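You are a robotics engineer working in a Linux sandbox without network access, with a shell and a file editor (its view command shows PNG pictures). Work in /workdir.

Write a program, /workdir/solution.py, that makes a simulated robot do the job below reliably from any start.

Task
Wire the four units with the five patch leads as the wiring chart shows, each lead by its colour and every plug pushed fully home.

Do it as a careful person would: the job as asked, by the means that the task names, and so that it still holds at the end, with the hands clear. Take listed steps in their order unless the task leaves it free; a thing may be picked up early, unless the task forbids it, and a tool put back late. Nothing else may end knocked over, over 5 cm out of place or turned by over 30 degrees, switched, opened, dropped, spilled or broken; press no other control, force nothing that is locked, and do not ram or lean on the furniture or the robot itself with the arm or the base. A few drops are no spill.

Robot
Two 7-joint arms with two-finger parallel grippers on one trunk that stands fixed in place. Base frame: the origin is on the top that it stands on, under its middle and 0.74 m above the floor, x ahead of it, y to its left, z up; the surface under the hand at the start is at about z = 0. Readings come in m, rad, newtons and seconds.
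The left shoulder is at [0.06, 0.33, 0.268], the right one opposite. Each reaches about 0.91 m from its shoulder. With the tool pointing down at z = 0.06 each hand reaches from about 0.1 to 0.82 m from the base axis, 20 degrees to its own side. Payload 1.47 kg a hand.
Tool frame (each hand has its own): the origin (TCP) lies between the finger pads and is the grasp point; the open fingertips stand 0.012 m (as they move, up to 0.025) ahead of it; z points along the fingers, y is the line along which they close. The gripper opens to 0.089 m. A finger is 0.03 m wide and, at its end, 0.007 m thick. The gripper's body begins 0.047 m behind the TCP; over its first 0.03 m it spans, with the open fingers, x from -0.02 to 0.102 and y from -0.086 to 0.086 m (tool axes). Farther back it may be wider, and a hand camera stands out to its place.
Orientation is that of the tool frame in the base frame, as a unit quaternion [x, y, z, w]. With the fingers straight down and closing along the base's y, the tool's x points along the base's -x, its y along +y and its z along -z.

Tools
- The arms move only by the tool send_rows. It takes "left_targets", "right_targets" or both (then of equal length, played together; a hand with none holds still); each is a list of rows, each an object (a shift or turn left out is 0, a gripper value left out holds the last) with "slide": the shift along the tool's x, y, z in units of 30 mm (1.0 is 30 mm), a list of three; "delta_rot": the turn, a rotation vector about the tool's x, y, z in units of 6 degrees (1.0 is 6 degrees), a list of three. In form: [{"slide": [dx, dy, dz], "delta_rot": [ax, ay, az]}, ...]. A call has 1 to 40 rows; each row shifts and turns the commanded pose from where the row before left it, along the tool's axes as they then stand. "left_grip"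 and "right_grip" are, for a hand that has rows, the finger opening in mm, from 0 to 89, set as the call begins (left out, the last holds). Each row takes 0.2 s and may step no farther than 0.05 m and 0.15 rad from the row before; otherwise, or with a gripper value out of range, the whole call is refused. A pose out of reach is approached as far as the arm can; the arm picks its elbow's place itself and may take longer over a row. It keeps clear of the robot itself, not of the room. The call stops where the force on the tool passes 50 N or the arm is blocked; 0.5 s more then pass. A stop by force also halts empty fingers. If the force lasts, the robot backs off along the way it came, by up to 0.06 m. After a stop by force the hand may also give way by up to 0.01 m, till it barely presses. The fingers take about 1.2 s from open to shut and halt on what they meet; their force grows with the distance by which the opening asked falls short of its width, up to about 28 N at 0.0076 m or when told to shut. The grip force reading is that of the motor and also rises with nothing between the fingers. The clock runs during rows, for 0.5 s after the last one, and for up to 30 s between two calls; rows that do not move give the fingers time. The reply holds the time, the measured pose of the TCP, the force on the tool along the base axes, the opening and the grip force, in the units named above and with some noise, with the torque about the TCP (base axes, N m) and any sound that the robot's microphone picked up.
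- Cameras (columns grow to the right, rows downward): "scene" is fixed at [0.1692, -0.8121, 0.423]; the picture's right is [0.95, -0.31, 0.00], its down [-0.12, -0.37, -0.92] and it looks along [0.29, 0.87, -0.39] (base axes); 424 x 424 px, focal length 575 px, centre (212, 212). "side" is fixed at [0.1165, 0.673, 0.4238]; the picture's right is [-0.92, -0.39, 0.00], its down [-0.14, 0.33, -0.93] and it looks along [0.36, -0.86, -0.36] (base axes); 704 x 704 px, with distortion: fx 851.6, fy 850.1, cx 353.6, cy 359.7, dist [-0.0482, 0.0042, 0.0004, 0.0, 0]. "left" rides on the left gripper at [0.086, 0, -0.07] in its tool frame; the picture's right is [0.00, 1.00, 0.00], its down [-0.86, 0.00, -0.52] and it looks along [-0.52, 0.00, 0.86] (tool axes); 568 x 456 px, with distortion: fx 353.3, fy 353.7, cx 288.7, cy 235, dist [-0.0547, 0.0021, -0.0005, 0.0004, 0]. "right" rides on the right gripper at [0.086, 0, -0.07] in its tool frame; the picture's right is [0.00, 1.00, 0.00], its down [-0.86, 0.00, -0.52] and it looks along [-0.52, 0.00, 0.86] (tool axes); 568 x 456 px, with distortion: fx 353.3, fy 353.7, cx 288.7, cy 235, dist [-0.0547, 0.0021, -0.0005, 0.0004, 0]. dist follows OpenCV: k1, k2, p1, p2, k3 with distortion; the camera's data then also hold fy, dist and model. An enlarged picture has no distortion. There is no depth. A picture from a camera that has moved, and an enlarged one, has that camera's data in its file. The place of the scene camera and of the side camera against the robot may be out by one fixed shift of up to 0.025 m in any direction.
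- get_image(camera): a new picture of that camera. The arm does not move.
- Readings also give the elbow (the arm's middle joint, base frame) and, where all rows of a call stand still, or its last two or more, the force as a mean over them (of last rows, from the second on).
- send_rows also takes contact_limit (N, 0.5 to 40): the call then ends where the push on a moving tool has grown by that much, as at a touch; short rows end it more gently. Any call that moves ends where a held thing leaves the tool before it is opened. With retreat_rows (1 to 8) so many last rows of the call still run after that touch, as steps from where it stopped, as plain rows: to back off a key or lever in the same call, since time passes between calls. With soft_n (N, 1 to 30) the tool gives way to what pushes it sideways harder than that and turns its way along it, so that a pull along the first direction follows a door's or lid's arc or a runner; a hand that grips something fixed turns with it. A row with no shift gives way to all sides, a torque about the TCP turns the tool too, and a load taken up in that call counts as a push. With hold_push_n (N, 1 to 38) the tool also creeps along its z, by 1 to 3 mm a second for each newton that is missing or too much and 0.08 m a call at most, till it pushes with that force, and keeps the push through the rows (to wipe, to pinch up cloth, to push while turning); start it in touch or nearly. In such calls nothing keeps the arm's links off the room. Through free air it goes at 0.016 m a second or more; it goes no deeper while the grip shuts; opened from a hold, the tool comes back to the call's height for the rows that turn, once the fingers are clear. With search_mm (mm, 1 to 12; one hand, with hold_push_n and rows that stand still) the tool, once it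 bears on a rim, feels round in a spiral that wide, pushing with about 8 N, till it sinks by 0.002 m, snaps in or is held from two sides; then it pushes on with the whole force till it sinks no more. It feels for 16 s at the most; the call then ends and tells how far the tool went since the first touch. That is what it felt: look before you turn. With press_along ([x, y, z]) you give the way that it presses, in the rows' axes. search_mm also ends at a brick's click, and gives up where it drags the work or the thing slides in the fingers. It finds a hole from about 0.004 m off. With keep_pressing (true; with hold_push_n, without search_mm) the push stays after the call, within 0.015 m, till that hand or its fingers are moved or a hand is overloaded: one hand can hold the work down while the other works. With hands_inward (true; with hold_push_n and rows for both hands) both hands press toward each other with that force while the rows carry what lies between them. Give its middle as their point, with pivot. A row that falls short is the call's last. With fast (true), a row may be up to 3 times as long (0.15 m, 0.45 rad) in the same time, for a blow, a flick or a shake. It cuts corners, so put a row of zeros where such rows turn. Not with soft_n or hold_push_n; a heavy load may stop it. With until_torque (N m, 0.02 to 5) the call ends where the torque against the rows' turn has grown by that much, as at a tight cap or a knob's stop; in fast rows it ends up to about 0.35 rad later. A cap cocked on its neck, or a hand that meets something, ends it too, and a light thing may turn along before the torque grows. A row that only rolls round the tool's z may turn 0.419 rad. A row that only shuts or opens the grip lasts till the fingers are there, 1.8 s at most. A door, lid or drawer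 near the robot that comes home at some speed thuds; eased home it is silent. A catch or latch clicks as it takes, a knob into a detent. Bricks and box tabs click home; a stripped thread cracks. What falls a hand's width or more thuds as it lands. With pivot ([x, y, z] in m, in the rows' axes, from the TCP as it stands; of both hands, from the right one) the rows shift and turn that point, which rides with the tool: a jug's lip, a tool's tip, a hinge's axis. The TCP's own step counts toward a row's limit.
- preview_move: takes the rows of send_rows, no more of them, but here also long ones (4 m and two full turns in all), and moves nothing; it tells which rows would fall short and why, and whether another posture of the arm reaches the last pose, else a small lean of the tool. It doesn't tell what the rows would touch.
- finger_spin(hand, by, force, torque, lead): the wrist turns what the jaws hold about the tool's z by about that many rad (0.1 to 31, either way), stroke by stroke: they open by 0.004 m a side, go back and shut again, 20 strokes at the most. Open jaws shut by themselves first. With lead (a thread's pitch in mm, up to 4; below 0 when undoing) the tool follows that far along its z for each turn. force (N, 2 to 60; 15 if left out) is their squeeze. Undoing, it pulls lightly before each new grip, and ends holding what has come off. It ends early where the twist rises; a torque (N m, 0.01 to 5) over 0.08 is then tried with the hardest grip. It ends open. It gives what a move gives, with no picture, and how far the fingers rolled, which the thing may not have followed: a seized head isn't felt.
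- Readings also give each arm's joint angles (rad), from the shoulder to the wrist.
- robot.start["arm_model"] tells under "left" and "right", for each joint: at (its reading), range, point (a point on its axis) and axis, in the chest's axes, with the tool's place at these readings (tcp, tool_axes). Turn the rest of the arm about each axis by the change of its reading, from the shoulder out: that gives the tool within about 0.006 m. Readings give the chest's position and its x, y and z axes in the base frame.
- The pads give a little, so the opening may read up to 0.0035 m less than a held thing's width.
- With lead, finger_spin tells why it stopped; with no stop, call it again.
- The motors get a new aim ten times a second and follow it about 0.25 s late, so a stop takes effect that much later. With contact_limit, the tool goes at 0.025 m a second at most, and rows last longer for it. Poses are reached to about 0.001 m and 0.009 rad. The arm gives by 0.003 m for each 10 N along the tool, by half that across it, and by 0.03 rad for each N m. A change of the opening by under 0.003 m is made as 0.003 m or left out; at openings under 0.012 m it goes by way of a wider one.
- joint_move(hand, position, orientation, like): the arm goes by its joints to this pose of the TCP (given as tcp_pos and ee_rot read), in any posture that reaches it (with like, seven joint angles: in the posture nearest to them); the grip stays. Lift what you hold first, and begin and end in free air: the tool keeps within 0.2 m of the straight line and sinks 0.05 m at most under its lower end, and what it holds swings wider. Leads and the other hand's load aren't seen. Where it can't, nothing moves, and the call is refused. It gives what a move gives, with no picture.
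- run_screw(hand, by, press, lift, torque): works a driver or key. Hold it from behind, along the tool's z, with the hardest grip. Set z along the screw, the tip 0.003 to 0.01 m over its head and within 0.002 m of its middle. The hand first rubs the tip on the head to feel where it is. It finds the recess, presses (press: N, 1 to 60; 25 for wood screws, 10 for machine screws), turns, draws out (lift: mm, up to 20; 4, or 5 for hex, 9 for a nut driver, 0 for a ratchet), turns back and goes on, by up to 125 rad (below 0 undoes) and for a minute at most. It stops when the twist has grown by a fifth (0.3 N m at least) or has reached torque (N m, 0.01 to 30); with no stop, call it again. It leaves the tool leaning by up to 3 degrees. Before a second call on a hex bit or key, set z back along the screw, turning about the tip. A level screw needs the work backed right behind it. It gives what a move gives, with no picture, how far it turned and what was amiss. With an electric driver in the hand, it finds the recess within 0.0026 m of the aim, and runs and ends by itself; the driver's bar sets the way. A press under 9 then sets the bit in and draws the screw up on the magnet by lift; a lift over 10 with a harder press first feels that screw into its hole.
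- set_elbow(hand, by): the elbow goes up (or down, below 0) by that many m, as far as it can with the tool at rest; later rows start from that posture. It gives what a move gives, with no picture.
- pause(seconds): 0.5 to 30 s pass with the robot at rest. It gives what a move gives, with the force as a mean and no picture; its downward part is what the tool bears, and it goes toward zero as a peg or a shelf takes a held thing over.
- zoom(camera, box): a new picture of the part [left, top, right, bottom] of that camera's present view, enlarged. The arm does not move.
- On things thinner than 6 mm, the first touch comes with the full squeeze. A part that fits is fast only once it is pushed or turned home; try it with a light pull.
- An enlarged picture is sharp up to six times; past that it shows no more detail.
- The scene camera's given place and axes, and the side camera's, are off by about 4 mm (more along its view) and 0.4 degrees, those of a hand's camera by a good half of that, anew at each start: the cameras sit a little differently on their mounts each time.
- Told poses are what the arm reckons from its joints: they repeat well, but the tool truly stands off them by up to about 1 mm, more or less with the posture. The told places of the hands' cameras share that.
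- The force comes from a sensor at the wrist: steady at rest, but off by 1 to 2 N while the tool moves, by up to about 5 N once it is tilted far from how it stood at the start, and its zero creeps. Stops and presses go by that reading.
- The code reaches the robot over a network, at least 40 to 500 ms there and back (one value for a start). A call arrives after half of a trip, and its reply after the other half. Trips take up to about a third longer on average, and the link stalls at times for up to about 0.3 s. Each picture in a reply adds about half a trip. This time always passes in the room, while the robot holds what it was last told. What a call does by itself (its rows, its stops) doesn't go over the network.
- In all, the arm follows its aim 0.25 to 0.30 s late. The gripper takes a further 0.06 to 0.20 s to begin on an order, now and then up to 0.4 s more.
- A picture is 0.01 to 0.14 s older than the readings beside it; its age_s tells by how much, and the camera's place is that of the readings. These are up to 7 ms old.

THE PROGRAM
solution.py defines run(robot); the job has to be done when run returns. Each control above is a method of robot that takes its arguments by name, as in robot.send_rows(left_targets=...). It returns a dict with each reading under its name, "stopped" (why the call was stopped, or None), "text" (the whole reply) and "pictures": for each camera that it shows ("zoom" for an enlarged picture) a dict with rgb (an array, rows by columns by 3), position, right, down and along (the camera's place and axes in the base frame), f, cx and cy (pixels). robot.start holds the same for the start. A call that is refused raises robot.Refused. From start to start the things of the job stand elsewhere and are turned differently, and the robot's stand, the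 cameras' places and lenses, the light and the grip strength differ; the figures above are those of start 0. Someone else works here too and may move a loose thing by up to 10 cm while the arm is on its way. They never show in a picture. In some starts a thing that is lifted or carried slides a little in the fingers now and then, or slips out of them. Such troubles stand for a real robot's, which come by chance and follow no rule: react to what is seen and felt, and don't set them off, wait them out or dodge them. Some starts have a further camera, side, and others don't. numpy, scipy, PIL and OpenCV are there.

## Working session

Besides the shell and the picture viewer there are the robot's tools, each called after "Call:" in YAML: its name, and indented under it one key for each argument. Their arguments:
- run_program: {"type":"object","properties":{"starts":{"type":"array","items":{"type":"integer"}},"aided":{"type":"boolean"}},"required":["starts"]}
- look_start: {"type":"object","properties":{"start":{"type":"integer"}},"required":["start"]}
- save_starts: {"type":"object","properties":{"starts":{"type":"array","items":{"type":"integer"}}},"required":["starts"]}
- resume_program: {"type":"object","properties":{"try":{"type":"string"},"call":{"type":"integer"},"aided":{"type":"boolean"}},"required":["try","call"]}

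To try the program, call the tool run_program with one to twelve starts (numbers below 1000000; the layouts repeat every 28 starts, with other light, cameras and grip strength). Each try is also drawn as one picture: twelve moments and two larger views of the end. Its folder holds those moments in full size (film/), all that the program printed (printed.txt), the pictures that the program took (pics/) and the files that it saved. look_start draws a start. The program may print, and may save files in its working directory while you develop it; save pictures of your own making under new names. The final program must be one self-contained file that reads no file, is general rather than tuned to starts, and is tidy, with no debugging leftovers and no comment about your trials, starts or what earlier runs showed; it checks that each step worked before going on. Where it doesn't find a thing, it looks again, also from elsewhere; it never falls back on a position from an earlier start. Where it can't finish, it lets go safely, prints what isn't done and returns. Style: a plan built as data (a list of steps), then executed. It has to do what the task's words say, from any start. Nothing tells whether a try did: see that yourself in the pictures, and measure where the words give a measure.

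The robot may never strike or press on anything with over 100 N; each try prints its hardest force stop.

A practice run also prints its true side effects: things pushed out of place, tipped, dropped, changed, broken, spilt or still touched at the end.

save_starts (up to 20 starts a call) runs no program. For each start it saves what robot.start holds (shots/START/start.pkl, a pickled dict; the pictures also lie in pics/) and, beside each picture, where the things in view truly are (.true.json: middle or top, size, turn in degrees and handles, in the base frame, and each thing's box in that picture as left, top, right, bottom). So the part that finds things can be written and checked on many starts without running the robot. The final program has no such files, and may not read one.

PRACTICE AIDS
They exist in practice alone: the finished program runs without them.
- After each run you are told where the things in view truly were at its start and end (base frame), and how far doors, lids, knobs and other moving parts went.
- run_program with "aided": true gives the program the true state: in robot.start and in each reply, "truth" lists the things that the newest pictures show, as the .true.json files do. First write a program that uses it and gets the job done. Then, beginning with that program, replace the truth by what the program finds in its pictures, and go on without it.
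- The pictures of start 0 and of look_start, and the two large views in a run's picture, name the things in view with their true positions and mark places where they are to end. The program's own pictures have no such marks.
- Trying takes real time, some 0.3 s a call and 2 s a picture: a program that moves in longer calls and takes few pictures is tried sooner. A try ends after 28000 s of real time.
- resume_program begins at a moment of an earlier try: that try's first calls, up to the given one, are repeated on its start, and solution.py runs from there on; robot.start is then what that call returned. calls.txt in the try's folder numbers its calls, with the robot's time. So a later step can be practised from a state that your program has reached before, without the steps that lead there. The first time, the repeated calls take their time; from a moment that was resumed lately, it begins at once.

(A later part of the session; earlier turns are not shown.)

```bash
cd /workdir && sed -n 278,296p src/40_job.py; cat src/30_arms.py; cat src/90_main.py; cat src/35_grasp.py
```

```text
        if stopped:
            raise Trouble("the lead caught on something")

    def lift(self):
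        """The way up from the table: backward first, out from under things and away from the units."""
        here = self.arms.pose
        back = here.shifted(-20 * MM * heading(here.yaw))
        up = back.at_height(CARRY_HEIGHT)
        return (here.shifted(6 * MM * UP), back.shifted(12 * MM * UP), up,
                up.shifted(-max(0, self.rack.depth(up.p) + 0.04) * heading(self.rack.yaw)))

    def lay_down(self, colour, held, near):
        """Lay the held plug on a free spot near this place."""
        arms = self.arms
        self.carry(arms.pose.at_height(CARRY_HEIGHT), tool_pose(near).at_height(CARRY_HEIGHT))
        view = self.look()
        spots = near * [1, 1, 0] + grid(np.arange(-0.04, 0.031, 0.01), np.arange(-0.03, 0.031, 0.01), [BODY_HALF[2]])
        around = grid(np.linspace(-0.03, 0.03, 25), np.linspace(-0.034, 0.034, 29), [0])
        taken = [label for label in range(PLAIN) if label != COLOURS.index(colour)]

# ---------------------------------------------------------------- the arms

SHOULDER = {hand: np.array([0.06, 0.33 * side, 0.268]) for hand, side in SIDE.items()}
PARK = {hand: tool_pose([0.27, 0.38 * side, 0.25]) for hand, side in SIDE.items()}
POSTURE = [-1.8, 1.45, 2.3, 2.6, -0.85, 1.8, -2.15]
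ROLL_LIMIT = 2.97
REACH = (0.22, 0.665)
SAFE_HEIGHT = 0.11


def strain(hand, place, yaw=0.0):
    """How hard it is for this hand to stand over that place with that yaw; over 1, it cannot."""
    way = place - SHOULDER[hand]
    inward = -SIDE[hand] * (wrap(yaw) - np.arctan2(way[1], way[0]))
    radius = np.hypot(way[0], way[1])
    crowded = any(apart(place, PARK[other].p) < 0.15 for other in SIDE if other != hand)
    return np.inf if inward > 32 * DEG or radius < REACH[0] or crowded else radius / REACH[1]


def between(hand, start, goal, stride):
    """Evenly spaced tool poses from start to goal, turning the way round that this hand's wrist allows."""
    first, last = (np.r_[pose.p, wrap(pose.yaw - SIDE[hand] * 70 * DEG) + SIDE[hand] * 70 * DEG, pose.tilt]
                   for pose in (start, goal))
    count = np.ceil(max(np.linalg.norm((last - first)[:3]) / stride, np.linalg.norm((last - first)[3:]) / 0.11, 1))
    return [tool_pose(each[:3], *each[3:]) for each in np.linspace(first, last, int(count) + 1)[1:]]


class Arms:
    """The two arms with their cameras. One works at a time; the other waits at its side."""

    def __init__(self, robot):
        self.robot = robot
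        self.reply = robot.start
        self.hand = None
        self.mounts = {}
        self.whites = {}
        self.snaps = 0

    def call(self, control, **arguments):
        try:
            return getattr(self.robot, control)(**arguments)
        except self.robot.Refused as refusal:
            raise Trouble(f"{control} was refused: {refusal}") from refusal

    def reading(self, name):
        return np.array(self.reply[f"{self.hand}_{name}"], float)

    @property
    def pose(self):
        return Pose(self.reading("tcp_pos"), Rotation.from_quat(self.reading("ee_rot")).as_matrix())

    @property
    def force(self):
        return self.reading("ft_force")

    @property
    def width(self):
        return float(self.reading("width"))

    def follow(self, poses, rest=0, grip=None, **options):
        """Send the rows that lead through these poses, then rest. Returns why they stopped, if they did."""
        steps = [before.inverse() @ after for before, after in zip([self.pose] + poses, poses)]
        rows = [{"slide": (step.p / (30 * MM)).tolist(),
                 "delta_rot": (Rotation.from_matrix(step.R).as_rotvec() / (6 * DEG)).tolist()} for step in steps]
        rows += [{}] * rest
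        if grip is not None:
            options[f"{self.hand}_grip"] = grip / MM
        for first in range(0, len(rows), 40):
            self.reply = self.call("send_rows", **{f"{self.hand}_targets": rows[first:first + 40]}, **options)
            self.snaps += "snap" in (self.reply.get("heard") or "")
            if self.reply["stopped"]:
                break
        return self.reply["stopped"]

    def move(self, *way, stride=0.04, **options):
        poses = [self.pose]
        for goal in way:
            poses += between(self.hand, poses[-1], goal, stride)
        return self.follow(poses[1:], **options)

    def slide(self, shift, stride=2 * MM, **options):
        count = max(1, int(np.ceil(np.linalg.norm(shift) / stride)))
        return self.follow([self.pose.shifted(shift * (k + 1) / count) for k in range(count)], **options)

    def grip(self, opening):
        self.follow([], rest=1, grip=opening)
        return self.width

    def fly(self, goal, grip=None):
        """Go to this pose through the free air above the work."""
        ends = [pose.at_height(SAFE_HEIGHT) for pose in (self.pose, goal) if pose.p[2] < SAFE_HEIGHT - MM]
        stopped = self.move(*ends, goal, rest=2, grip=grip)
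        if not stopped and self.miss(goal) > 3 * MM:
            stopped = self.move(goal, rest=2)
        if stopped or self.miss(goal) > 6 * MM:
            raise Trouble(f"the {self.hand} hand did not get to {goal.p.round(2)}: {stopped or 'it fell short'}")

    def miss(self, goal):
        error = self.pose.inverse() @ goal
        return np.linalg.norm(error.p) + 0.1 * Rotation.from_matrix(error.R).magnitude()

    def park(self):
        """Take the working hand to its side, in the posture from which it reaches the whole row."""
        if self.hand is None:
            return
        goal = PARK[self.hand]
        self.move(self.pose.at_height(max(self.pose.p[2], SAFE_HEIGHT)), goal)
        if self.miss(goal) > 0.01 or abs(self.reading("joint angles") - POSTURE).max() > 0.8:
            self.reply = self.call("joint_move", hand=self.hand, position=goal.p.tolist(),
                                   orientation=Rotation.from_matrix(goal.R).as_quat().tolist(), like=POSTURE)
        self.hand = None

    def use(self, hand):
        """Make this the working hand. One whose joints have run up to their limits starts afresh from its side."""
        if hand != self.hand or abs(self.reading("joint angles")[::2]).max() > ROLL_LIMIT:
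            self.park()
            self.hand = hand

    def picture(self):
        return self.call("get_image", camera=self.hand)["pictures"][self.hand]

    def calibrate(self, hand):
        """Find where this hand's camera sits, from pictures of the open fingers before different backgrounds."""
        self.use(hand)
        self.park()
        self.use(hand)
        if self.width < 0.085:
            self.follow([], rest=8, grip=0.089)
        pictures = []
        for shift in ([0, 0, 0], [-0.04, -0.12, 0], [0.05, -0.2, -0.05], [0, -0.06, -0.08]):
            self.fly(PARK[hand].shifted(np.array(shift) * [1, SIDE[hand], 1]))
            pictures.append(self.picture())
            if len(pictures) > 1 and (mount := find_mount(pictures, self.width)) is not None:
                self.mounts[hand] = mount
                return
        raise Trouble(f"the {hand} camera does not show the fingers clearly")

    def look(self):
        view = View(self.picture(), self.pose.p, self.mounts[self.hand])
        self.whites[self.hand] = view.white
        view.hide_fingers(self.width)
        return view

    def look_between_fingers(self):
        picture = self.call("zoom", camera=self.hand, box=[189, 230, 389, 430])["pictures"]["zoom"]
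        return View(picture, self.pose.p, self.mounts[self.hand], self.whites[self.hand])


# ---------------------------------------------------------------- the plan

MOST_STEPS = 70


def make_plan():
    return [Step("calibrate", "right", vital=True),
            Step("calibrate", "left", vital=True),
            Step("find_units", vital=True),
            Step("read_chart", vital=True),
            Step("find_leads", vital=True),
            Step("check", allowed=4)]


def execute(job, plan):
    """Work through the steps. One that fails is tried again; only a vital one that keeps failing ends the job."""
    steps = deque(plan)
    done = 0
    while steps and done < MOST_STEPS:
        step = steps.popleft()
        if step.tries == step.allowed:
            if step.vital:
                return
            continue
        step.tries += 1
        done += 1
        print('==', step.action, step.subject if isinstance(step.subject, str) else '', step.tries, job.arms.reply['time_s'])  #DBG
        try:
            steps.extendleft(reversed(getattr(job, step.action)(step) or []))
            step.troubles = 0
        except Trouble as trouble:
            step.troubles += 1
            print(f"{step.action}: {trouble}")
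            job.let_go()
            steps.appendleft(step)


def run(robot):
    job = Job(robot)
    execute(job, make_plan())
    job.let_go()
    job.arms.park()
    if not job.wiring:
        print("Not done: no lead is plugged in.")
    for socket, colour in enumerate(job.wiring):
        if socket not in job.seated:
            print(f"Not done: the {colour} plug in socket {socket + 1} from the left.")


# ---------------------------------------------------------------- grasps

OPENING = 22 * MM
NARROW = 17.5 * MM
WIDE = 50 * MM
LOW_TIP = 1.5 * MM
HIGH_TIP = 5 * MM
SWEEP_TIP = 15.5 * MM
TOOL_ON_PLUG = turn("y", np.pi)

# The fingers from above: half their length, how far they reach beyond the opening, and from what height up.
FOOTPRINT = np.array([[15, 7, 0], [10, 14, 9], [14, 26, 46]]) * MM
PLUG_MARKS = np.vstack([grid(np.linspace(-13, 13, 7), (-7, 0, 7), [6]), grid((-16, -20, -23), (-3.5, 3.5), [3]),
                        grid((17, 22, 27), (-1.7, 1.7), [2])]) * MM
SEATED_MARKS = np.vstack([PLUG_MARKS, grid((-27, -31, -35, -39), (-2, 2), [0]) * MM])


@dataclass(frozen=True)
class Grasp:
    """How the fingers come to a plug: they go down at the entry, measured from their place on the plug,
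    and then go level. To sweep cords off the plug they do so shut, just above it; else open and low."""
    setback: float = 6 * MM
    opening: float = OPENING
    tip: float = LOW_TIP
    entry: tuple = (0, 0)
    sweep: bool = False

    @property
    def stations(self):
        """Where the fingertips stand in the plug's frame, and the opening: at the entry, in place, and down."""
        opening, tip = (0, SWEEP_TIP) if self.sweep else (self.opening, self.tip)
        place = np.array([-self.setback, 0, -BODY_HALF[2]])
        return ((place + [*self.entry, tip], opening), (place + tip * UP, opening),
                (place + self.tip * UP, self.opening))

    @property
    def whole(self):
        """Whether the plug can be pushed home in this grasp."""
        return 4 * MM <= self.setback <= 14 * MM

    @property
    def manner(self):
        return self.sweep, *np.sign(self.entry)


def all_grasps():
    slides = [((along * MM, 0), False) for along in (0, 34)]
    sweeps = [(tuple(entry), True) for entry in grid((0, -26, 24), (0, -12, 12, -22, 22)) * MM]
    return [Grasp(setback * MM, opening, tip, *approach) for setback, opening, tip, approach in
            itertools.product((6, 10, 4, 14, 22, -10, -20), (OPENING, NARROW), (LOW_TIP, HIGH_TIP), slides + sweeps)]


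def tool_at(plug, tips):
    """The tool's pose with its fingertips at this point of a plug's frame, leaning as the plug does."""
    tilt = np.clip(np.arcsin(plug.R[2, 0]), -15 * DEG, 15 * DEG)
    tool = tool_pose(plug.p, plug.yaw, tilt)
    place = tool.apply(TOOL_ON_PLUG @ tips)
    place[2] = max(place[2], LOW_TIP + FINGER_HALF * np.sin(abs(tilt)))
    return Pose(place - SHUT_TIP * tool.R[:, 2], tool.R)


def room(points, tips, opening):
    """The level room that each point has from fingers that have come down to there; below 0, they meet."""
    along, aside, above = (points - tips).T
    gaps = [np.where(above > height, np.maximum(abs(along) - length, abs(aside) - opening / 2 - reach), np.inf)
            for length, reach, height in FOOTPRINT]
    return np.min(gaps, axis=0)


def hazard(grasp, cords, loose, fixed):
    """What speaks against a grasp, among these points of cords, of loose plugs and of what cannot give way."""
    entry, place, down = grasp.stations
    way = (entry, ((entry[0] + place[0]) / 2, entry[1]), down)
    if any((room(fixed, *station) < 1.5 * MM).any() for station in way):
        return np.inf
    total = (0.3 * grasp.sweep + 0.4 * (not grasp.sweep and any(grasp.entry)) + 3 * np.hypot(*grasp.entry)
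             + 0.04 * (grasp.opening < OPENING) + 0.03 * (grasp.tip > LOW_TIP)
             + 8 * abs(grasp.setback - Grasp.setback) + 0.8 * (not grasp.whole))
    descents = [(cords, *entry)] + [(cords[cords[:, 2] < place[0][2]], *down)] * grasp.sweep
    for points, tips, opening in descents:
        met = room(points, tips, opening) < MM
        caught = met & (abs(points[:, 1] - tips[1]) < max(opening, NARROW) / 2 + MM)
        total += 1.5 * min(caught.sum() / 12, 1) + 0.4 * min(met.sum() / 24, 1)
        total += 3 * (room(loose, tips, opening) < MM).any()
    return total + 0.2 * (room(loose, *down) < 2.5 * MM).any()


def cord_path(start, end):
    """About where a lead's cord lies between two plugs: a curve of the cord's length that leaves both straight."""
    t = np.linspace(0, 1, 40)[:, None]
    a, b = (plug.apply([BOOT_END, 0, 0]) for plug in (start, end))
    for pull in np.arange(0.02, 0.26, 0.01):
        path = ((1 - t) ** 3 * a + 3 * t * (1 - t) ** 2 * (a - pull * start.R[:, 0])
                + 3 * t ** 2 * (1 - t) * (b - pull * end.R[:, 0]) + t ** 3 * b)
        if np.linalg.norm(np.diff(path, axis=0), axis=1).sum() > CORD_LENGTH:
            break
    return np.vstack([start.p, path, end.p])


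def within(loop, place):
    """How far a place lies inside a closed path, seen from above; below 0, it lies outside."""
    return cv2.pointPolygonTest((loop[:, :2] / MM).astype(np.float32), tuple(map(float, place[:2] / MM)), True) * MM
```

```bash
cd /workdir && cat src/20_find.py; cat tmp/hook.py; cat tmp/p.py; cat tmp/show.sh
```

```text
# ---------------------------------------------------------------- the units and the chart

@dataclass
class Rack:
    """The row of units: its sockets from left to right, and the way into them."""
    sockets: np.ndarray
    yaw: float

    def seat(self, socket):
        """The pose of a plug that is home in this socket."""
        return level_pose(self.sockets[socket] - BODY_HALF[0] * heading(self.yaw), self.yaw)

    def depth(self, points):
        """How far these points lie beyond the units' faces."""
        return (points - self.sockets.mean(0)) @ heading(self.yaw)

    def solid(self, count=2):
        length = apart(self.sockets[0], self.sockets[-1])
        box = grid(np.linspace(0, UNIT_DEPTH, 2 + count // 8), np.linspace(-UNIT_MARGIN, length + UNIT_MARGIN, count),
                   (0, UNIT_HEIGHT))
        return level_pose(self.sockets[-1] * [1, 1, 0], self.yaw).apply(box)


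def ring_scores(view, centres):
    """How much a socket, a pale ring round a dark hole, stands out at each of these places."""
    ring, hole, face = (sample(view.paleness, view.project(centres[:, None] + ring_points(0, radius, count)))
                        for radius, count in ((RING_RADIUS, 16), (0.8 * MM, 4), (4.6 * MM, 16)))
    ring = ring.reshape(-1, 8, 2).mean(2)
    around = np.maximum(hole.max(1), 0.7 * face.mean(1))
    return (ring.min(1) + ring.mean(1)) / 2 - around - 1.5 * face.std(1)


def best_ring(view, near, reach):
    """The best socket within reach of a point, at that point's height, and its score."""
    for step, span in ((0.5 * MM, reach), (0.1 * MM, 0.5 * MM)):
        offsets = np.arange(-span, span + step / 2, step)
        centres = near + grid(offsets, offsets, [0])
        scores = ring_scores(view, centres)
        near = centres[scores.argmax()]
    return near, scores.max()


def find_rings(view):
    """Places at the sockets' height where the view shows something like a socket."""
    hollow = cv2.GaussianBlur(cv2.morphologyEx(view.paleness, cv2.MORPH_BLACKHAT, np.ones((7, 7))), (0, 0), 1.2)
    peaks = (hollow == cv2.dilate(hollow, np.ones((5, 5)))) & (hollow > 0.03) & (view.labels != HIDDEN)
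    places = view.back_project(np.argwhere(peaks)[:, ::-1], SOCKET_HEIGHT)
    places = places[apart(places, view.p) < 0.33]
    rings = [best_ring(view, place, 1.5 * MM) for place in places[ring_scores(view, places) > -0.1]]
    return [place for place, score in rings if score > 0.04]


def crossing(eyes, targets):
    """The point nearest to the lines of sight from these eyes to these targets."""
    rays = unit(targets - eyes)
    across = np.eye(3) - rays[:, :, None] * rays[:, None, :]
    return np.linalg.solve(across.sum(0), (across @ eyes[:, :, None]).sum(0))[:, 0]


def find_rack(views, count):
    """The straight row of that many sockets, each seen in two views or more; or None."""
    rings = sorted(((place, view.p) for view in views for place in find_rings(view)), key=lambda ring: -ring[0][1])
    if len(rings) < 2 * count:
        return None
    places, eyes = (np.array(column) for column in zip(*rings))
    rows = {tuple(np.flatnonzero(abs((places - place) @ heading(yaw)) < 3 * MM))
            for place in places for yaw in np.arange(-8, 8.1, 0.25) * DEG}
    for row in map(np.array, sorted(rows, key=len, reverse=True)):
        groups = np.split(row, np.flatnonzero(np.diff(places[row, 1]) < -9 * MM) + 1)
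        groups = [group for group in groups if np.ptp(eyes[group, 1]) > 0.03]
        if len(groups) != count:
            continue
        sockets = np.array([crossing(eyes[group], places[group]) for group in groups])
        if np.diff(sockets[:, 1]).max() < -0.025 and abs(sockets[:, 2] - SOCKET_HEIGHT).max() < 10 * MM:
            slope, offset = np.polyfit(sockets[:, 1], sockets[:, 0], 1)
            y = sockets[:, 1]
            return Rack(np.c_[offset + slope * y, y, np.full(count, SOCKET_HEIGHT)], -np.arctan(slope))
    return None


def chart_colours(view):
    """The colours of the lines that leave the chart's terminals, from left to right; none if in doubt."""
    votes = Counter()
    for row in view.labels[:, ::-1]:
        runs = [(label, len(list(run))) for label, run in itertools.groupby(row)]
        lines = tuple(COLOURS[label] for label, length in runs if 0 <= label < DARK and length <= 9)
        if sorted(lines) == sorted(COLOURS * 2):
            votes[lines] += 1
    if not votes or max(votes.values()) < max(4, 0.7 * votes.total()):
        return ()
    return votes.most_common(1)[0][0]


# ---------------------------------------------------------------- plugs and cords

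ON_BODY = grid((-10, -5, 0, 5, 10), (-4.5, 0, 4.5), [2]) * MM
ON_BOOT = grid((-16.5, -19, -21), (-1.5, 1.5), [0.5]) * MM
ON_CORD = grid((-27, -31), [0], [-0.5]) * MM
BESIDE = np.vstack([grid((-9, 0, 9), (-13.5, 13.5), [0]), grid([20], (-4, 4), [0]), grid([-21], (-8, 8), [0])]) * MM
AROUND = grid(np.arange(-76, 61, 2), np.arange(-50, 51, 2), [0]) * MM
HEIGHTS = np.arange(-10, 51, 2.5) * MM
LYING = np.array([4 * MM, 4 * MM, 0.7 * MM, 5 * DEG, 4 * DEG, 12 * DEG])
SEATED = np.array([4 * MM, 1 * MM, 0.3 * MM, 5 * DEG, 0.5 * DEG, 0.5 * DEG])


def outline(view, pose, shape, count):
    """Points of a convex shape on its outline in the view, with the outward normals in the picture."""
    pixels = view.project(pose.apply(shape))
    start = cv2.convexHull(pixels.astype(np.float32), returnPoints=False)[:, 0]
    end = np.roll(start, -1)
    edges = pixels[end] - pixels[start]
    lengths = np.linalg.norm(edges, axis=1) + 1e-9
    along = (np.arange(count) + 0.5) / count * lengths.sum()
    k = np.searchsorted(np.cumsum(lengths), along)
    part = (1 - (np.cumsum(lengths)[k] - along) / lengths[k])[:, None]
    points = shape[start[k]] * (1 - part) + shape[end[k]] * part
    normals = edges[k][:, ::-1] * [1, -1] / lengths[k][:, None]
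    outward = ((pixels[start[k]] - pixels.mean(0)) * normals).sum(1) > 0
    return points, np.where(outward[:, None], normals, -normals)


def match_edges(view, pose, shape, label, others, reach, count):
    """Where the outline of a shape truly lies: the nearest step, along each normal, from its label to any other.
    Returns the shape's points, the normals, the edges found, and how many points could be seen at all."""
    points, normals = outline(view, pose, shape, count)
    pixels = view.project(pose.apply(points))
    scale = view.scale(pose.p)
    hull = view.hull(pose.apply(others))
    free = np.array([cv2.pointPolygonTest(hull, (float(u), float(v)), True) < -0.3 * MM * scale for u, v in pixels])
    free &= view.label_of(pixels) != HIDDEN
    points, normals, pixels = points[free], normals[free], pixels[free]
    step = max(0.25, 0.04 * MM * scale)
    rim = int(max(1.5, 0.7 * MM * scale) / step)
    half = int(reach * scale / step) + rim
    offsets = np.arange(-half, half + 1) * step
    lines = pixels[:, None] + offsets[:, None] * normals[:, None]
    labels = view.label_of(lines)
    total = np.cumsum(np.where(labels == HIDDEN, 0.5, labels == label), axis=1)
    contrast = (2 * total[:, rim:-rim] - total[:, :-2 * rim] - total[:, 2 * rim:]) / rim
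    best = np.argmax(contrast - 0.3 * abs(offsets[rim:-rim]) / (reach * scale), axis=1)
    rows = np.arange(len(best))
    found = contrast[rows, best] > 0.7
    colours = sample(view.rgb, lines[rows[:, None], best[:, None] + np.arange(2 * rim + 1)])
    change = colours[:, -1:] - colours[:, :1]
    beyond = ((colours - colours[:, :1]) * change).sum(2) / ((change * change).sum(2) + 1e-6)
    middle = offsets[best] + step * ((1 - np.clip(beyond, 0, 1)).sum(1) - 0.5)
    edges = pixels + middle[:, None] * normals
    return points[found], normals[found], edges[found], len(found)


def fit_outlines(views, colour, body, guess, freedom):
    """Lay the outlines of a plug's body and boot on the views. freedom is how far each of the guess's
    six coordinates may be out. Returns the pose and the share of the body's outline that agrees with it."""
    change = np.zeros(6)
    for reach in np.array([4, 2, 1.2]) * MM:
        pose = guess.nudged(change * freedom)
        bodies = [(view, *match_edges(view, pose, body, COLOURS.index(colour), BOOT, reach, 60)) for view in views]
        boots = [(view, *match_edges(view, pose, BOOT, DARK, body * 0.9, reach, 20)) for view in views]

        def misses(x, matches):
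            trial = guess.nudged(x * freedom)
            return np.concatenate([((view.project(trial.apply(points)) - edges) * normals).sum(1) / view.scale(pose.p)
                                   for view, points, normals, edges, _ in matches])

        def residuals(x):
            miss = misses(x, bodies + boots) / (0.25 * reach)
            return np.r_[np.sign(miss) * np.sqrt(np.log1p(miss ** 2)), x]

        change = least_squares(residuals, change, max_nfev=12).x
    agreement = (abs(misses(change, bodies)) < 0.9 * MM).sum() / max(30, sum(match[-1] for match in bodies))
    return guess.nudged(change * freedom), agreement


def fit_plug(views, colour, guess, freedom):
    """The pose of a plug near this guess, flat or rolled onto an edge by its cord, and how well the views agree."""
    views = [view for view in views if (view.label_at(guess.apply(ON_BODY)) != HIDDEN).mean() > 0.3]
    if not views:
        return guess, 0.0
    flat = fit_outlines(views, colour, BODY, guess, freedom)
    if flat[1] > 0.85:
        return flat
    rolled = fit_outlines(views, colour, ROLLED_BODY, guess.at_height(max(guess.p[2], BODY_DIAGONAL / 2)), freedom)
    return rolled if rolled[1] > max(0.6, flat[1] + 0.15) else flat


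def plug_scores(views, colour, places, yaws):
    """How well a plug lying flat at each place, with each yaw, explains the views."""
    label = COLOURS.index(colour)

    def part(marks, wanted, unseen):
        turned = np.array([marks @ turn("z", yaw).T for yaw in yaws])
        return share(views, places[:, None, None] + turned, wanted, unseen)

    return (0.5 * part(ON_BODY, label, 0) + 0.35 * part(ON_BOOT, DARK, 0.5) + 0.15 * part(ON_CORD, label, 0.5)
            - 0.5 * part(BESIDE, label, 0.2))


def find_plugs(views, colour, rack):
    """The loose plugs of this colour in the views, the clearest first."""
    views = [view.only(colour) for view in views]
    places = []
    for view in views:
        size = max(3, round(8 * MM * view.f[0] / view.p[2]))
        own, seen = (cv2.blur(pixels.astype(np.float32), (size, size))
                     for pixels in (view.labels == COLOURS.index(colour), view.labels != HIDDEN))
        dense = own > np.maximum(0.75 * seen, 0.3)
        if dense.any():
            places.append(view.back_project(np.argwhere(dense)[::3, ::-1], BODY_HALF[2]))
    if not places:
        return []
    places = np.unique(np.rint(np.vstack(places)[:, :2] / (3 * MM)), axis=0) * 3 * MM
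    places = np.c_[places, np.full(len(places), BODY_HALF[2])]
    beside = abs(places[:, 1] - np.clip(places[:, 1], *rack.sockets[[-1, 0], 1])) > UNIT_MARGIN + 4 * MM
    places = places[(rack.depth(places) < UNIT_DEPTH * beside) & (apart(places, rack.sockets.mean(0)) < 0.5)]
    yaws = np.arange(-180, 180, 12) * DEG
    scores = plug_scores(views, colour, places, yaws)
    plugs = {}
    for _ in range(4):
        if not scores.size or scores.max() < 0.5:
            break
        place, yaw = np.unravel_index(scores.argmax(), scores.shape)
        pose, agreement = fit_plug(views, colour, level_pose(places[place], yaws[yaw]), LYING)
        scores[apart(places, places[place]) < 13 * MM] = 0
        if agreement > 0.45 and all(apart(pose.p, other.p) > 12 * MM for other in plugs):
            plugs[pose] = agreement
    return sorted(plugs, key=plugs.get, reverse=True)


def cords_near(views, place, plugs):
    """Points of the cords round a level place, in its frame, and their labels: at each spot, the middle of the
    heights at which the views agree on a cord. plugs lists the colours and poses of what is no cord."""
    points = place.at_height(0).apply(AROUND)[:, None] + HEIGHTS[:, None] * UP
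    found = []
    for view in sorted(views, key=lambda view: np.linalg.norm(view.p - place.p))[:3]:
        for colour, plug in plugs:
            solid = view.covered(plug.apply(np.vstack([BODY, BOOT]) * [1.1, 1.25, 1.25]))
            view = view.without(solid & np.isin(view.labels, (COLOURS.index(colour), DARK)))
        found.append(view.label_at(points))
    found = np.array(found)
    cords, labels = [], []
    for label in range(DARK):
        agreed = ((found == label).sum(0) >= 2) & (found < DARK).all(0)
        spots = agreed.sum(1) >= 2
        heights = agreed[spots] @ HEIGHTS / agreed[spots].sum(1)
        cords.append(AROUND[spots] + (np.maximum(heights, CORD_RADIUS) - place.p[2])[:, None] * UP)
        labels += [label] * spots.sum()
    return np.vstack(cords), np.array(labels, int)


def lies_over(view, upper, lower):
    """Whether the view shows the cord of the one colour cutting across that of the other."""
    pieces = view.mask(lower)
    pieces |= cv2.dilate(pieces, disc(7)) & (view.labels == DARK) & ~cv2.dilate(view.mask(upper), disc(3))
    count, index = cv2.connectedComponents(pieces)
    sizes = np.bincount(index[view.mask(lower) > 0], minlength=count)
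    long = np.isin(index, np.flatnonzero(sizes > 30))
    bridges = cv2.dilate(view.mask(upper), disc(4)) & cv2.dilate(long.astype(np.uint8), disc(14))
    return len(np.unique(cv2.connectedComponents(long | bridges)[1][long])) < len(np.unique(index[long]))


def enclosed(views, place, colour):
    """Whether the cord of this colour passes both to the left and to the right of that place."""
    line = grid([0], np.arange(0, 0.2, MM), [0])
    return all(any((view.label_at(place + side * line) == COLOURS.index(colour)).sum() > 2 for view in views)
               for side in (-1, 1))


def rearmost_bend(view, colour, near):
    """The point of this cord that lies farthest back on the table; or None."""
    _, index, boxes, _ = cv2.connectedComponentsWithStats(view.mask(colour))
    long = np.flatnonzero(boxes[1:, 2:4].max(1) > 40) + 1
    if not long.size:
        return None
    points = view.back_project(np.argwhere(np.isin(index, long))[:, ::-1], CORD_RADIUS)
    points = points[apart(points, near) < 0.8 * CORD_LENGTH]
    return np.median(points[points[:, 0] < points[:, 0].min() + 2 * MM], axis=0) if len(points) else None


def measure_held(view, colour, expected, rolled):
    """The pose of the plug in the fingers, from four edges along it: both ends of the boot and of the body."""
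    ray = unit(expected.p - view.p)
    onward = unit(np.cross(expected.R[:, 1], -ray))
    step = 0.05 * MM
    steps = np.arange(-32 * MM, 28 * MM, step)

    def line(aside):
        return view.project(expected.p + aside * expected.R[:, 1] + steps[:, None] * onward)

    def edges(*asides):
        colours = np.mean([sample(view.rgb, line(aside)) for aside in asides], axis=0)
        slope = np.linalg.norm(gaussian_filter1d(colours, 4, axis=0, order=1), axis=1) * MM / step
        return steps[find_peaks(slope, height=0.25, prominence=0.2)[0]]

    def ends(aside, label, near, candidates):
        """Those of the edges that bound the stretch with this label; NaN where there is none."""
        inside = view.label_of(line(aside)) == label
        bounds = steps[np.flatnonzero(np.diff(np.r_[False, inside[:-1], False]))].reshape(-1, 2)
        bounds = bounds[np.diff(bounds)[:, 0] > 3 * MM]
        if not len(bounds) or not len(candidates):
            return np.full(2, np.nan)
        misses = abs(candidates - bounds[abs(bounds.mean(1) - near).argmin()][:, None])
        return np.where(misses.min(1) < 1.2 * MM, candidates[misses.argmin(1)], np.nan)

    boot = ends(0, DARK, -10 * MM, edges(-0.6 * MM, 0.6 * MM))
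    rears = [ends(aside, COLOURS.index(colour), boot[1] + 5 * MM, edges(aside))[0] for aside in (-5.2 * MM, 5.2 * MM)]
    rears = [rear for rear in (*rears, np.mean(rears)) if np.isfinite(rear + boot.sum())]
    fronts = [edge for edge in edges(-3.6 * MM, 3.6 * MM) if edge > boot[1] + 10 * MM]
    if not rears or not fronts:
        raise Trouble(f"the {colour} plug is not seen in the fingers")
    if np.ptp(rears) < 0.6 * MM:
        rears = rears[-1:]
    length, _, height = BODY_HALF - BODY_ROUND
    low, high = (-1.2 * MM, 2.8 * MM) if rolled else (-height, height)
    marks = np.array([[BOOT_END, 0, CORD_RADIUS], [-BODY_HALF[0], 0, BOOT_RADII[0]],
                      [-length, 0, low], [length, 0, high]])

    def pose_at(x):
        return expected.nudged([x[0] * MM, 0, x[1] * MM, 0, x[2] * DEG, 0])

    def residuals(x, rear, front):
        rays = pose_at(x).apply(marks) - view.p
        seen = [*boot, rear + BODY_ROUND - 0.1 * MM, front - BODY_ROUND]
        misses = rays @ onward / (rays @ ray) * np.linalg.norm(expected.p - view.p) - seen
        return np.r_[misses / (0.15 * MM), x / [2.5, 0.6, 6]]

    fits = [least_squares(residuals, np.zeros(3), args=pair) for pair in itertools.product(rears, fronts)]
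    fit = min(fits, key=lambda each: each.cost)
    if abs(fit.fun[:4]).max() > 5:
        raise Trouble(f"the {colour} plug lies oddly in the fingers")
    return pose_at(fit.x)



# ---- development hook
import pickle as _pickle, traceback as _tb, time as _time
np.set_printoptions(precision=3, suppress=True, linewidth=200, legacy='1.25')
_LIMIT = globals().get('_LIMIT', 1100)
class _Out(BaseException): pass
class _Rec:
    def __init__(s, robot):
        s._r = robot; s.Refused = robot.Refused; s.start = robot.start; s.log = [('start', {}, s._slim(robot.start))]
        s._t0 = robot.start['time_s']
    def _slim(s, rep):
        rep = dict(rep)
        if rep.get('pictures'): rep['pictures'] = {k: dict(v, rgb=cv2.imencode('.png', v['rgb'])[1]) for k, v in rep['pictures'].items()}
        return rep
    def __getattr__(s, name):
        def f(**a):
            try: rep = getattr(s._r, name)(**a)
            except s.Refused as e:
                s.log.append((name, a, str(e))); raise
            s.log.append((name, a, s._slim(rep)))
            if rep.get('time_s', 0) - s._t0 > _LIMIT or len(s.log) > 700: raise _Out()
            return rep
        return f
_run = run
_print = print
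def run(robot):
    global print
    rec = _Rec(robot); t = _time.time(); lines = []
    def print(*a):
        lines.append(' '.join([f'[{len(rec.log) - 1}]', *map(str, a)]))
    try: _run(rec)
    except _Out: print('OUT OF TIME')
    except Exception: print(_tb.format_exc())
    finally:
        _pickle.dump(rec.log, open('rec.pkl', 'wb')); print('real', round(_time.time() - t), 'cpu', round(_time.process_time()), 'pictures', sum(n in ('get_image', 'zoom') for n, _, _ in rec.log))
        open('log.txt', 'w').write('\n'.join(lines) + '\n'); _print(lines[-2][-300:]); _print(lines[-1])
import sys,glob,cv2,numpy as np,os,pickle
r=sys.argv[1]; cols=int(sys.argv[2]); size=int(sys.argv[3])
L=pickle.load(open(f'/workdir/runs/{r}/rec.pkl','rb'))
fs=[i for i,e in enumerate(L) if e[0] in('get_image','zoom')]
idx=[]
for t in sys.argv[4:]:
    if '-' in t:
        lo,hi=map(int,t.split('-')); idx+=[i for i in fs if lo<=i<=hi]
    else: idx.append(min(fs,key=lambda k:abs(k-int(t))))
ims=[]
for i in idx:
    im=cv2.imdecode(list(L[i][2]['pictures'].values())[0]['rgb'],1)[...,::-1]; im=cv2.resize(im,None,fx=size/max(im.shape[:2]),fy=size/max(im.shape[:2]),interpolation=cv2.INTER_AREA)
    if L[i][1]['camera'] in ('left','right'): im=im[::-1,::-1]
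    im=np.ascontiguousarray(im[:int(size*456/568)]); im=np.clip(im*(150/np.percentile(im,70)),0,255).astype(np.uint8); cv2.putText(im,str(i),(5,20),0,0.7,(255,0,255),2); ims.append(im)
H=max(i.shape[0] for i in ims); W=max(i.shape[1] for i in ims)
M=np.zeros(((len(ims)+cols-1)//cols*H,cols*W,3),np.uint8)
for k,i in enumerate(ims): M[k//cols*H:k//cols*H+i.shape[0],k%cols*W:k%cols*W+i.shape[1]]=i
cv2.imwrite('/workdir/tmp/a.png',M)
#!/bin/bash
# show.sh run from to [width]: the log without what is routine
sed -e 's/np.float64(\([^)]*\))/\1/g' runs/$1/log.txt | awk -F'[][]' -v a=$2 -v b=$3 '$2>=a && $2<=b' | grep -v -E '^\[[0-9]+\] (  entered|  pushed 21.*snap|  leant|aim|  shut 14.[01]|  socket|  check|  touch|mounts|== (calib|find|read))|plain 0.00' | cut -c1-${4:-230}
```

```bash
cd /workdir && tmp/show.sh 018_start24 39 470 200
```

```text
[39] loose r(327 -53 6 6)(321 12 7 6) o(407 27 6 -7)(415 93 6 -7) y(396 178 7 23)(370 239 6 23) g(337 -214 6 29)(306 -156 6 29) b(380 -349 6 -1)(382 -283 4 0)
[39] order orange green blue red yellow oy=1.0 gr=0.8 over []
[39] == plug_in orange 1 56.5
[43] loose r(320 10 6 6)(322 -56 7 6) o(415 92 6 -7)(407 26 6 -6) y(370 238 7 24)(395 177 7 23) g(337 -214 6 29)(306 -156 6 29) b(380 -349 6 -1)(382 -283 4 0)
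[43] == draw_back yellow 1 65.5
[45] draw yellow [208. 149.   2.] [230. 149.   2.] [-110.   -7.    0.] right
[51]   drawn [-109.5   -6.6    0.1] [-0.1 -0.3  0.2]
[52] == plug_in orange 2 87.5
[58] loose r(319 10 6 6)(325 -56 7 6) o(407 26 6 -6)(415 92 6 -7) y(283 232 7 24)(308 172 7 23) g(337 -214 6 29)(306 -156 6 29) b(380 -349 6 -1)(382 -283 4 0)
[60] take orange [414.6  91.7   6. ] -7 pitch 2 again [ 0.8 -0.1  0. ] 1.00
[62]   shut 13.9 [-0.5  0.  -0.3]
[75] == plug_in orange 1 136.6
[79] loose r(328 -56 6 6)(320 10 6 6) o(410 27 5 -26) y(283 232 7 24)(308 172 7 23) g(306 -158 7 28)(337 -214 6 29) b(380 -349 6 -1)(382 -283 4 0)
[81] take orange [409.5  27.4   5.4] -26 pitch 2 again [ 0.6 -0.1  0. ] 1.00
[83]   shut 13.9 [-0.1 -0.1  0. ]
[98] == plug_in green 1 178.3
[102] loose r(320 11 7 8)(326 -55 6 7) y(283 232 7 24)(308 172 7 23) g(338 -215 6 27)(306 -158 6 29) b(382 -349 6 -2)(384 -284 5 1)
[104] take green [ 306.1 -157.8    6.4] 29 pitch -2 again [ 0.6  0.2 -0. ] 0.92
[106]   shut 13.9 [0.  0.  0.2]
[118] == plug_in green 1 226.0
[123] loose r(327 -54 6 4)(320 12 7 5) y(283 232 7 24)(308 172 7 23) g(352 -185 6 -67) b(380 -348 6 -1)(382 -283 6 1)
[125] take green [ 352.2 -185.3    5.7] -67 pitch -1 again [ 1.3 -0.5 -0. ] 0.98
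[127]   shut 13.9 [ 0.   0.1 -0.2]
[141] == plug_in blue 1 273.2
[145] loose r(327 -54 6 4)(320 12 7 5) y(283 232 7 24)(308 172 7 23) b(380 -349 5 0)(382 -283 6 1)
[147] take blue [ 381.8 -282.8    6.2] 1 pitch 2 again [-0.1 -0.  -0. ] 1.00
[149]   shut 13.9 [-0.2  0.1 -0.1]
[162] == plug_in blue 1 317.9
[166] loose r(327 -54 6 4)(320 12 7 5) y(283 232 7 24)(308 172 7 23) b(383 -324 7 -59)
[168] take blue [ 383.5 -324.3    6.5] -59 pitch 3 again [ 0.4 -0.3 -0. ] 1.00
[170]   shut 13.9 [-0.1  0.  -0.1]
[185] == plug_in red 1 359.9
[189] loose r(320 12 6 5)(327 -54 6 5) y(297 152 7 11)(283 232 7 24)
[191] take red [326.7 -53.9   6. ] 5 pitch 2 again [ 0.3 -0.5 -0. ] 1.00
[191]   grasp [6.0, 17.5, 1.5] entry [0, 0]  0.06 plain 0.08
[193]   shut 13.9 [0.1 0.  0. ]
[206] == plug_in red 1 406.3
[210] loose r(325 -19 5 72) y(273 209 7 12)(297 151 7 12)
[212] take red [325.3 -18.9   5.5] 72 pitch -1 again [ 0.5  0.3 -0. ] 0.91
[212]   grasp [6.0, 22.0, 1.5] entry [34, 0]  0.50 plain 1.90
[214]   shut 13.9 [0.1 0.  0. ]
[227] == plug_in yellow 1 452.1
[231] loose y(273 210 6 13)(297 152 6 13)
[233] take yellow [296.9 152.1   5.8] 13 pitch 0 again [-0.2 -0.3  0. ] 1.00
[235]   shut 13.9 [0.1 0.1 0. ]
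[236] plug_in: the lead caught on something
[239] == plug_in yellow 2 475.2
[250] loose y(272 209 6 14)(284 147 6 13)
[254] loose y(273 210 6 13)(284 148 6 12)
[256] take yellow [284.4 147.5   5.9] 12 pitch 1 again [ 0.2 -0.6  0. ] 1.00
[256]   grasp [6.0, 22.0, 1.5] entry [0, 0] sweep 0.30 plain 0.70
[260]   shut 13.9 [ 0.  -0.2  0.1]
[263] lay down at [231. -49.   7.] 0.000
[266] == plug_in yellow 3 533.6
[271] loose y(251 159 6 38)(231 -49 7 -0)
[275] loose y(235 -50 7 -26)(250 159 6 38)
[277] take yellow [250.2 159.3   6.2] 38 pitch 1 again [ 0.1  0.  -0. ] 1.00
[279]   shut 13.9 [0.  0.  0.1]
[292] == plug_in yellow 1 588.2
[297] loose y(252 -81 6 -84)
[299] take yellow [252.4 -80.8   5.7] -84 pitch -1 again [ 1.2  0.1 -0. ] 1.00
[301]   shut 13.9 [ 0.  -0.1 -0.1]
[316] == check  1 641.6
[341] == plug_in orange 1 668.0
[350] loose o(366 219 7 61)
[371] loose o(367 219 6 63)
[375] loose o(368 218 8 62)
[377] take orange [367.5 218.3   7.6] 62 pitch -5 again [-0.2 -0.4  0. ] 1.00
[379]   shut 13.9 [0. 0. 0.]
[380] plug_in: the lead caught on something
[383] == plug_in orange 2 738.6
[392] loose o(447 146 7 4)
[413] loose o(448 145 6 3)
[417] loose o(447 144 7 2)
[419] take orange [447.5 143.7   6.7] 2 pitch 4 again [0.2 0.5 0. ] 1.00
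[419]   grasp [6.0, 22.0, 1.5] entry [0, 0] sweep 0.30 plain 0.70
[423]   shut 13.9 [ 0.1 -0.5  0.1]
[424] plug_in: the lead caught on something
[427] == plug_in orange 3 806.2
[436] loose 
[457] loose 
[457] == draw_back orange 1 846.0
[459] draw orange [282.  54.   2.] [304.  54.   2.] [-110.    0.    0.] left
[464]   drawn [-47.4   0.1   1. ] [2.4 0.3 0. ]
[465] == plug_in orange 4 860.7
```

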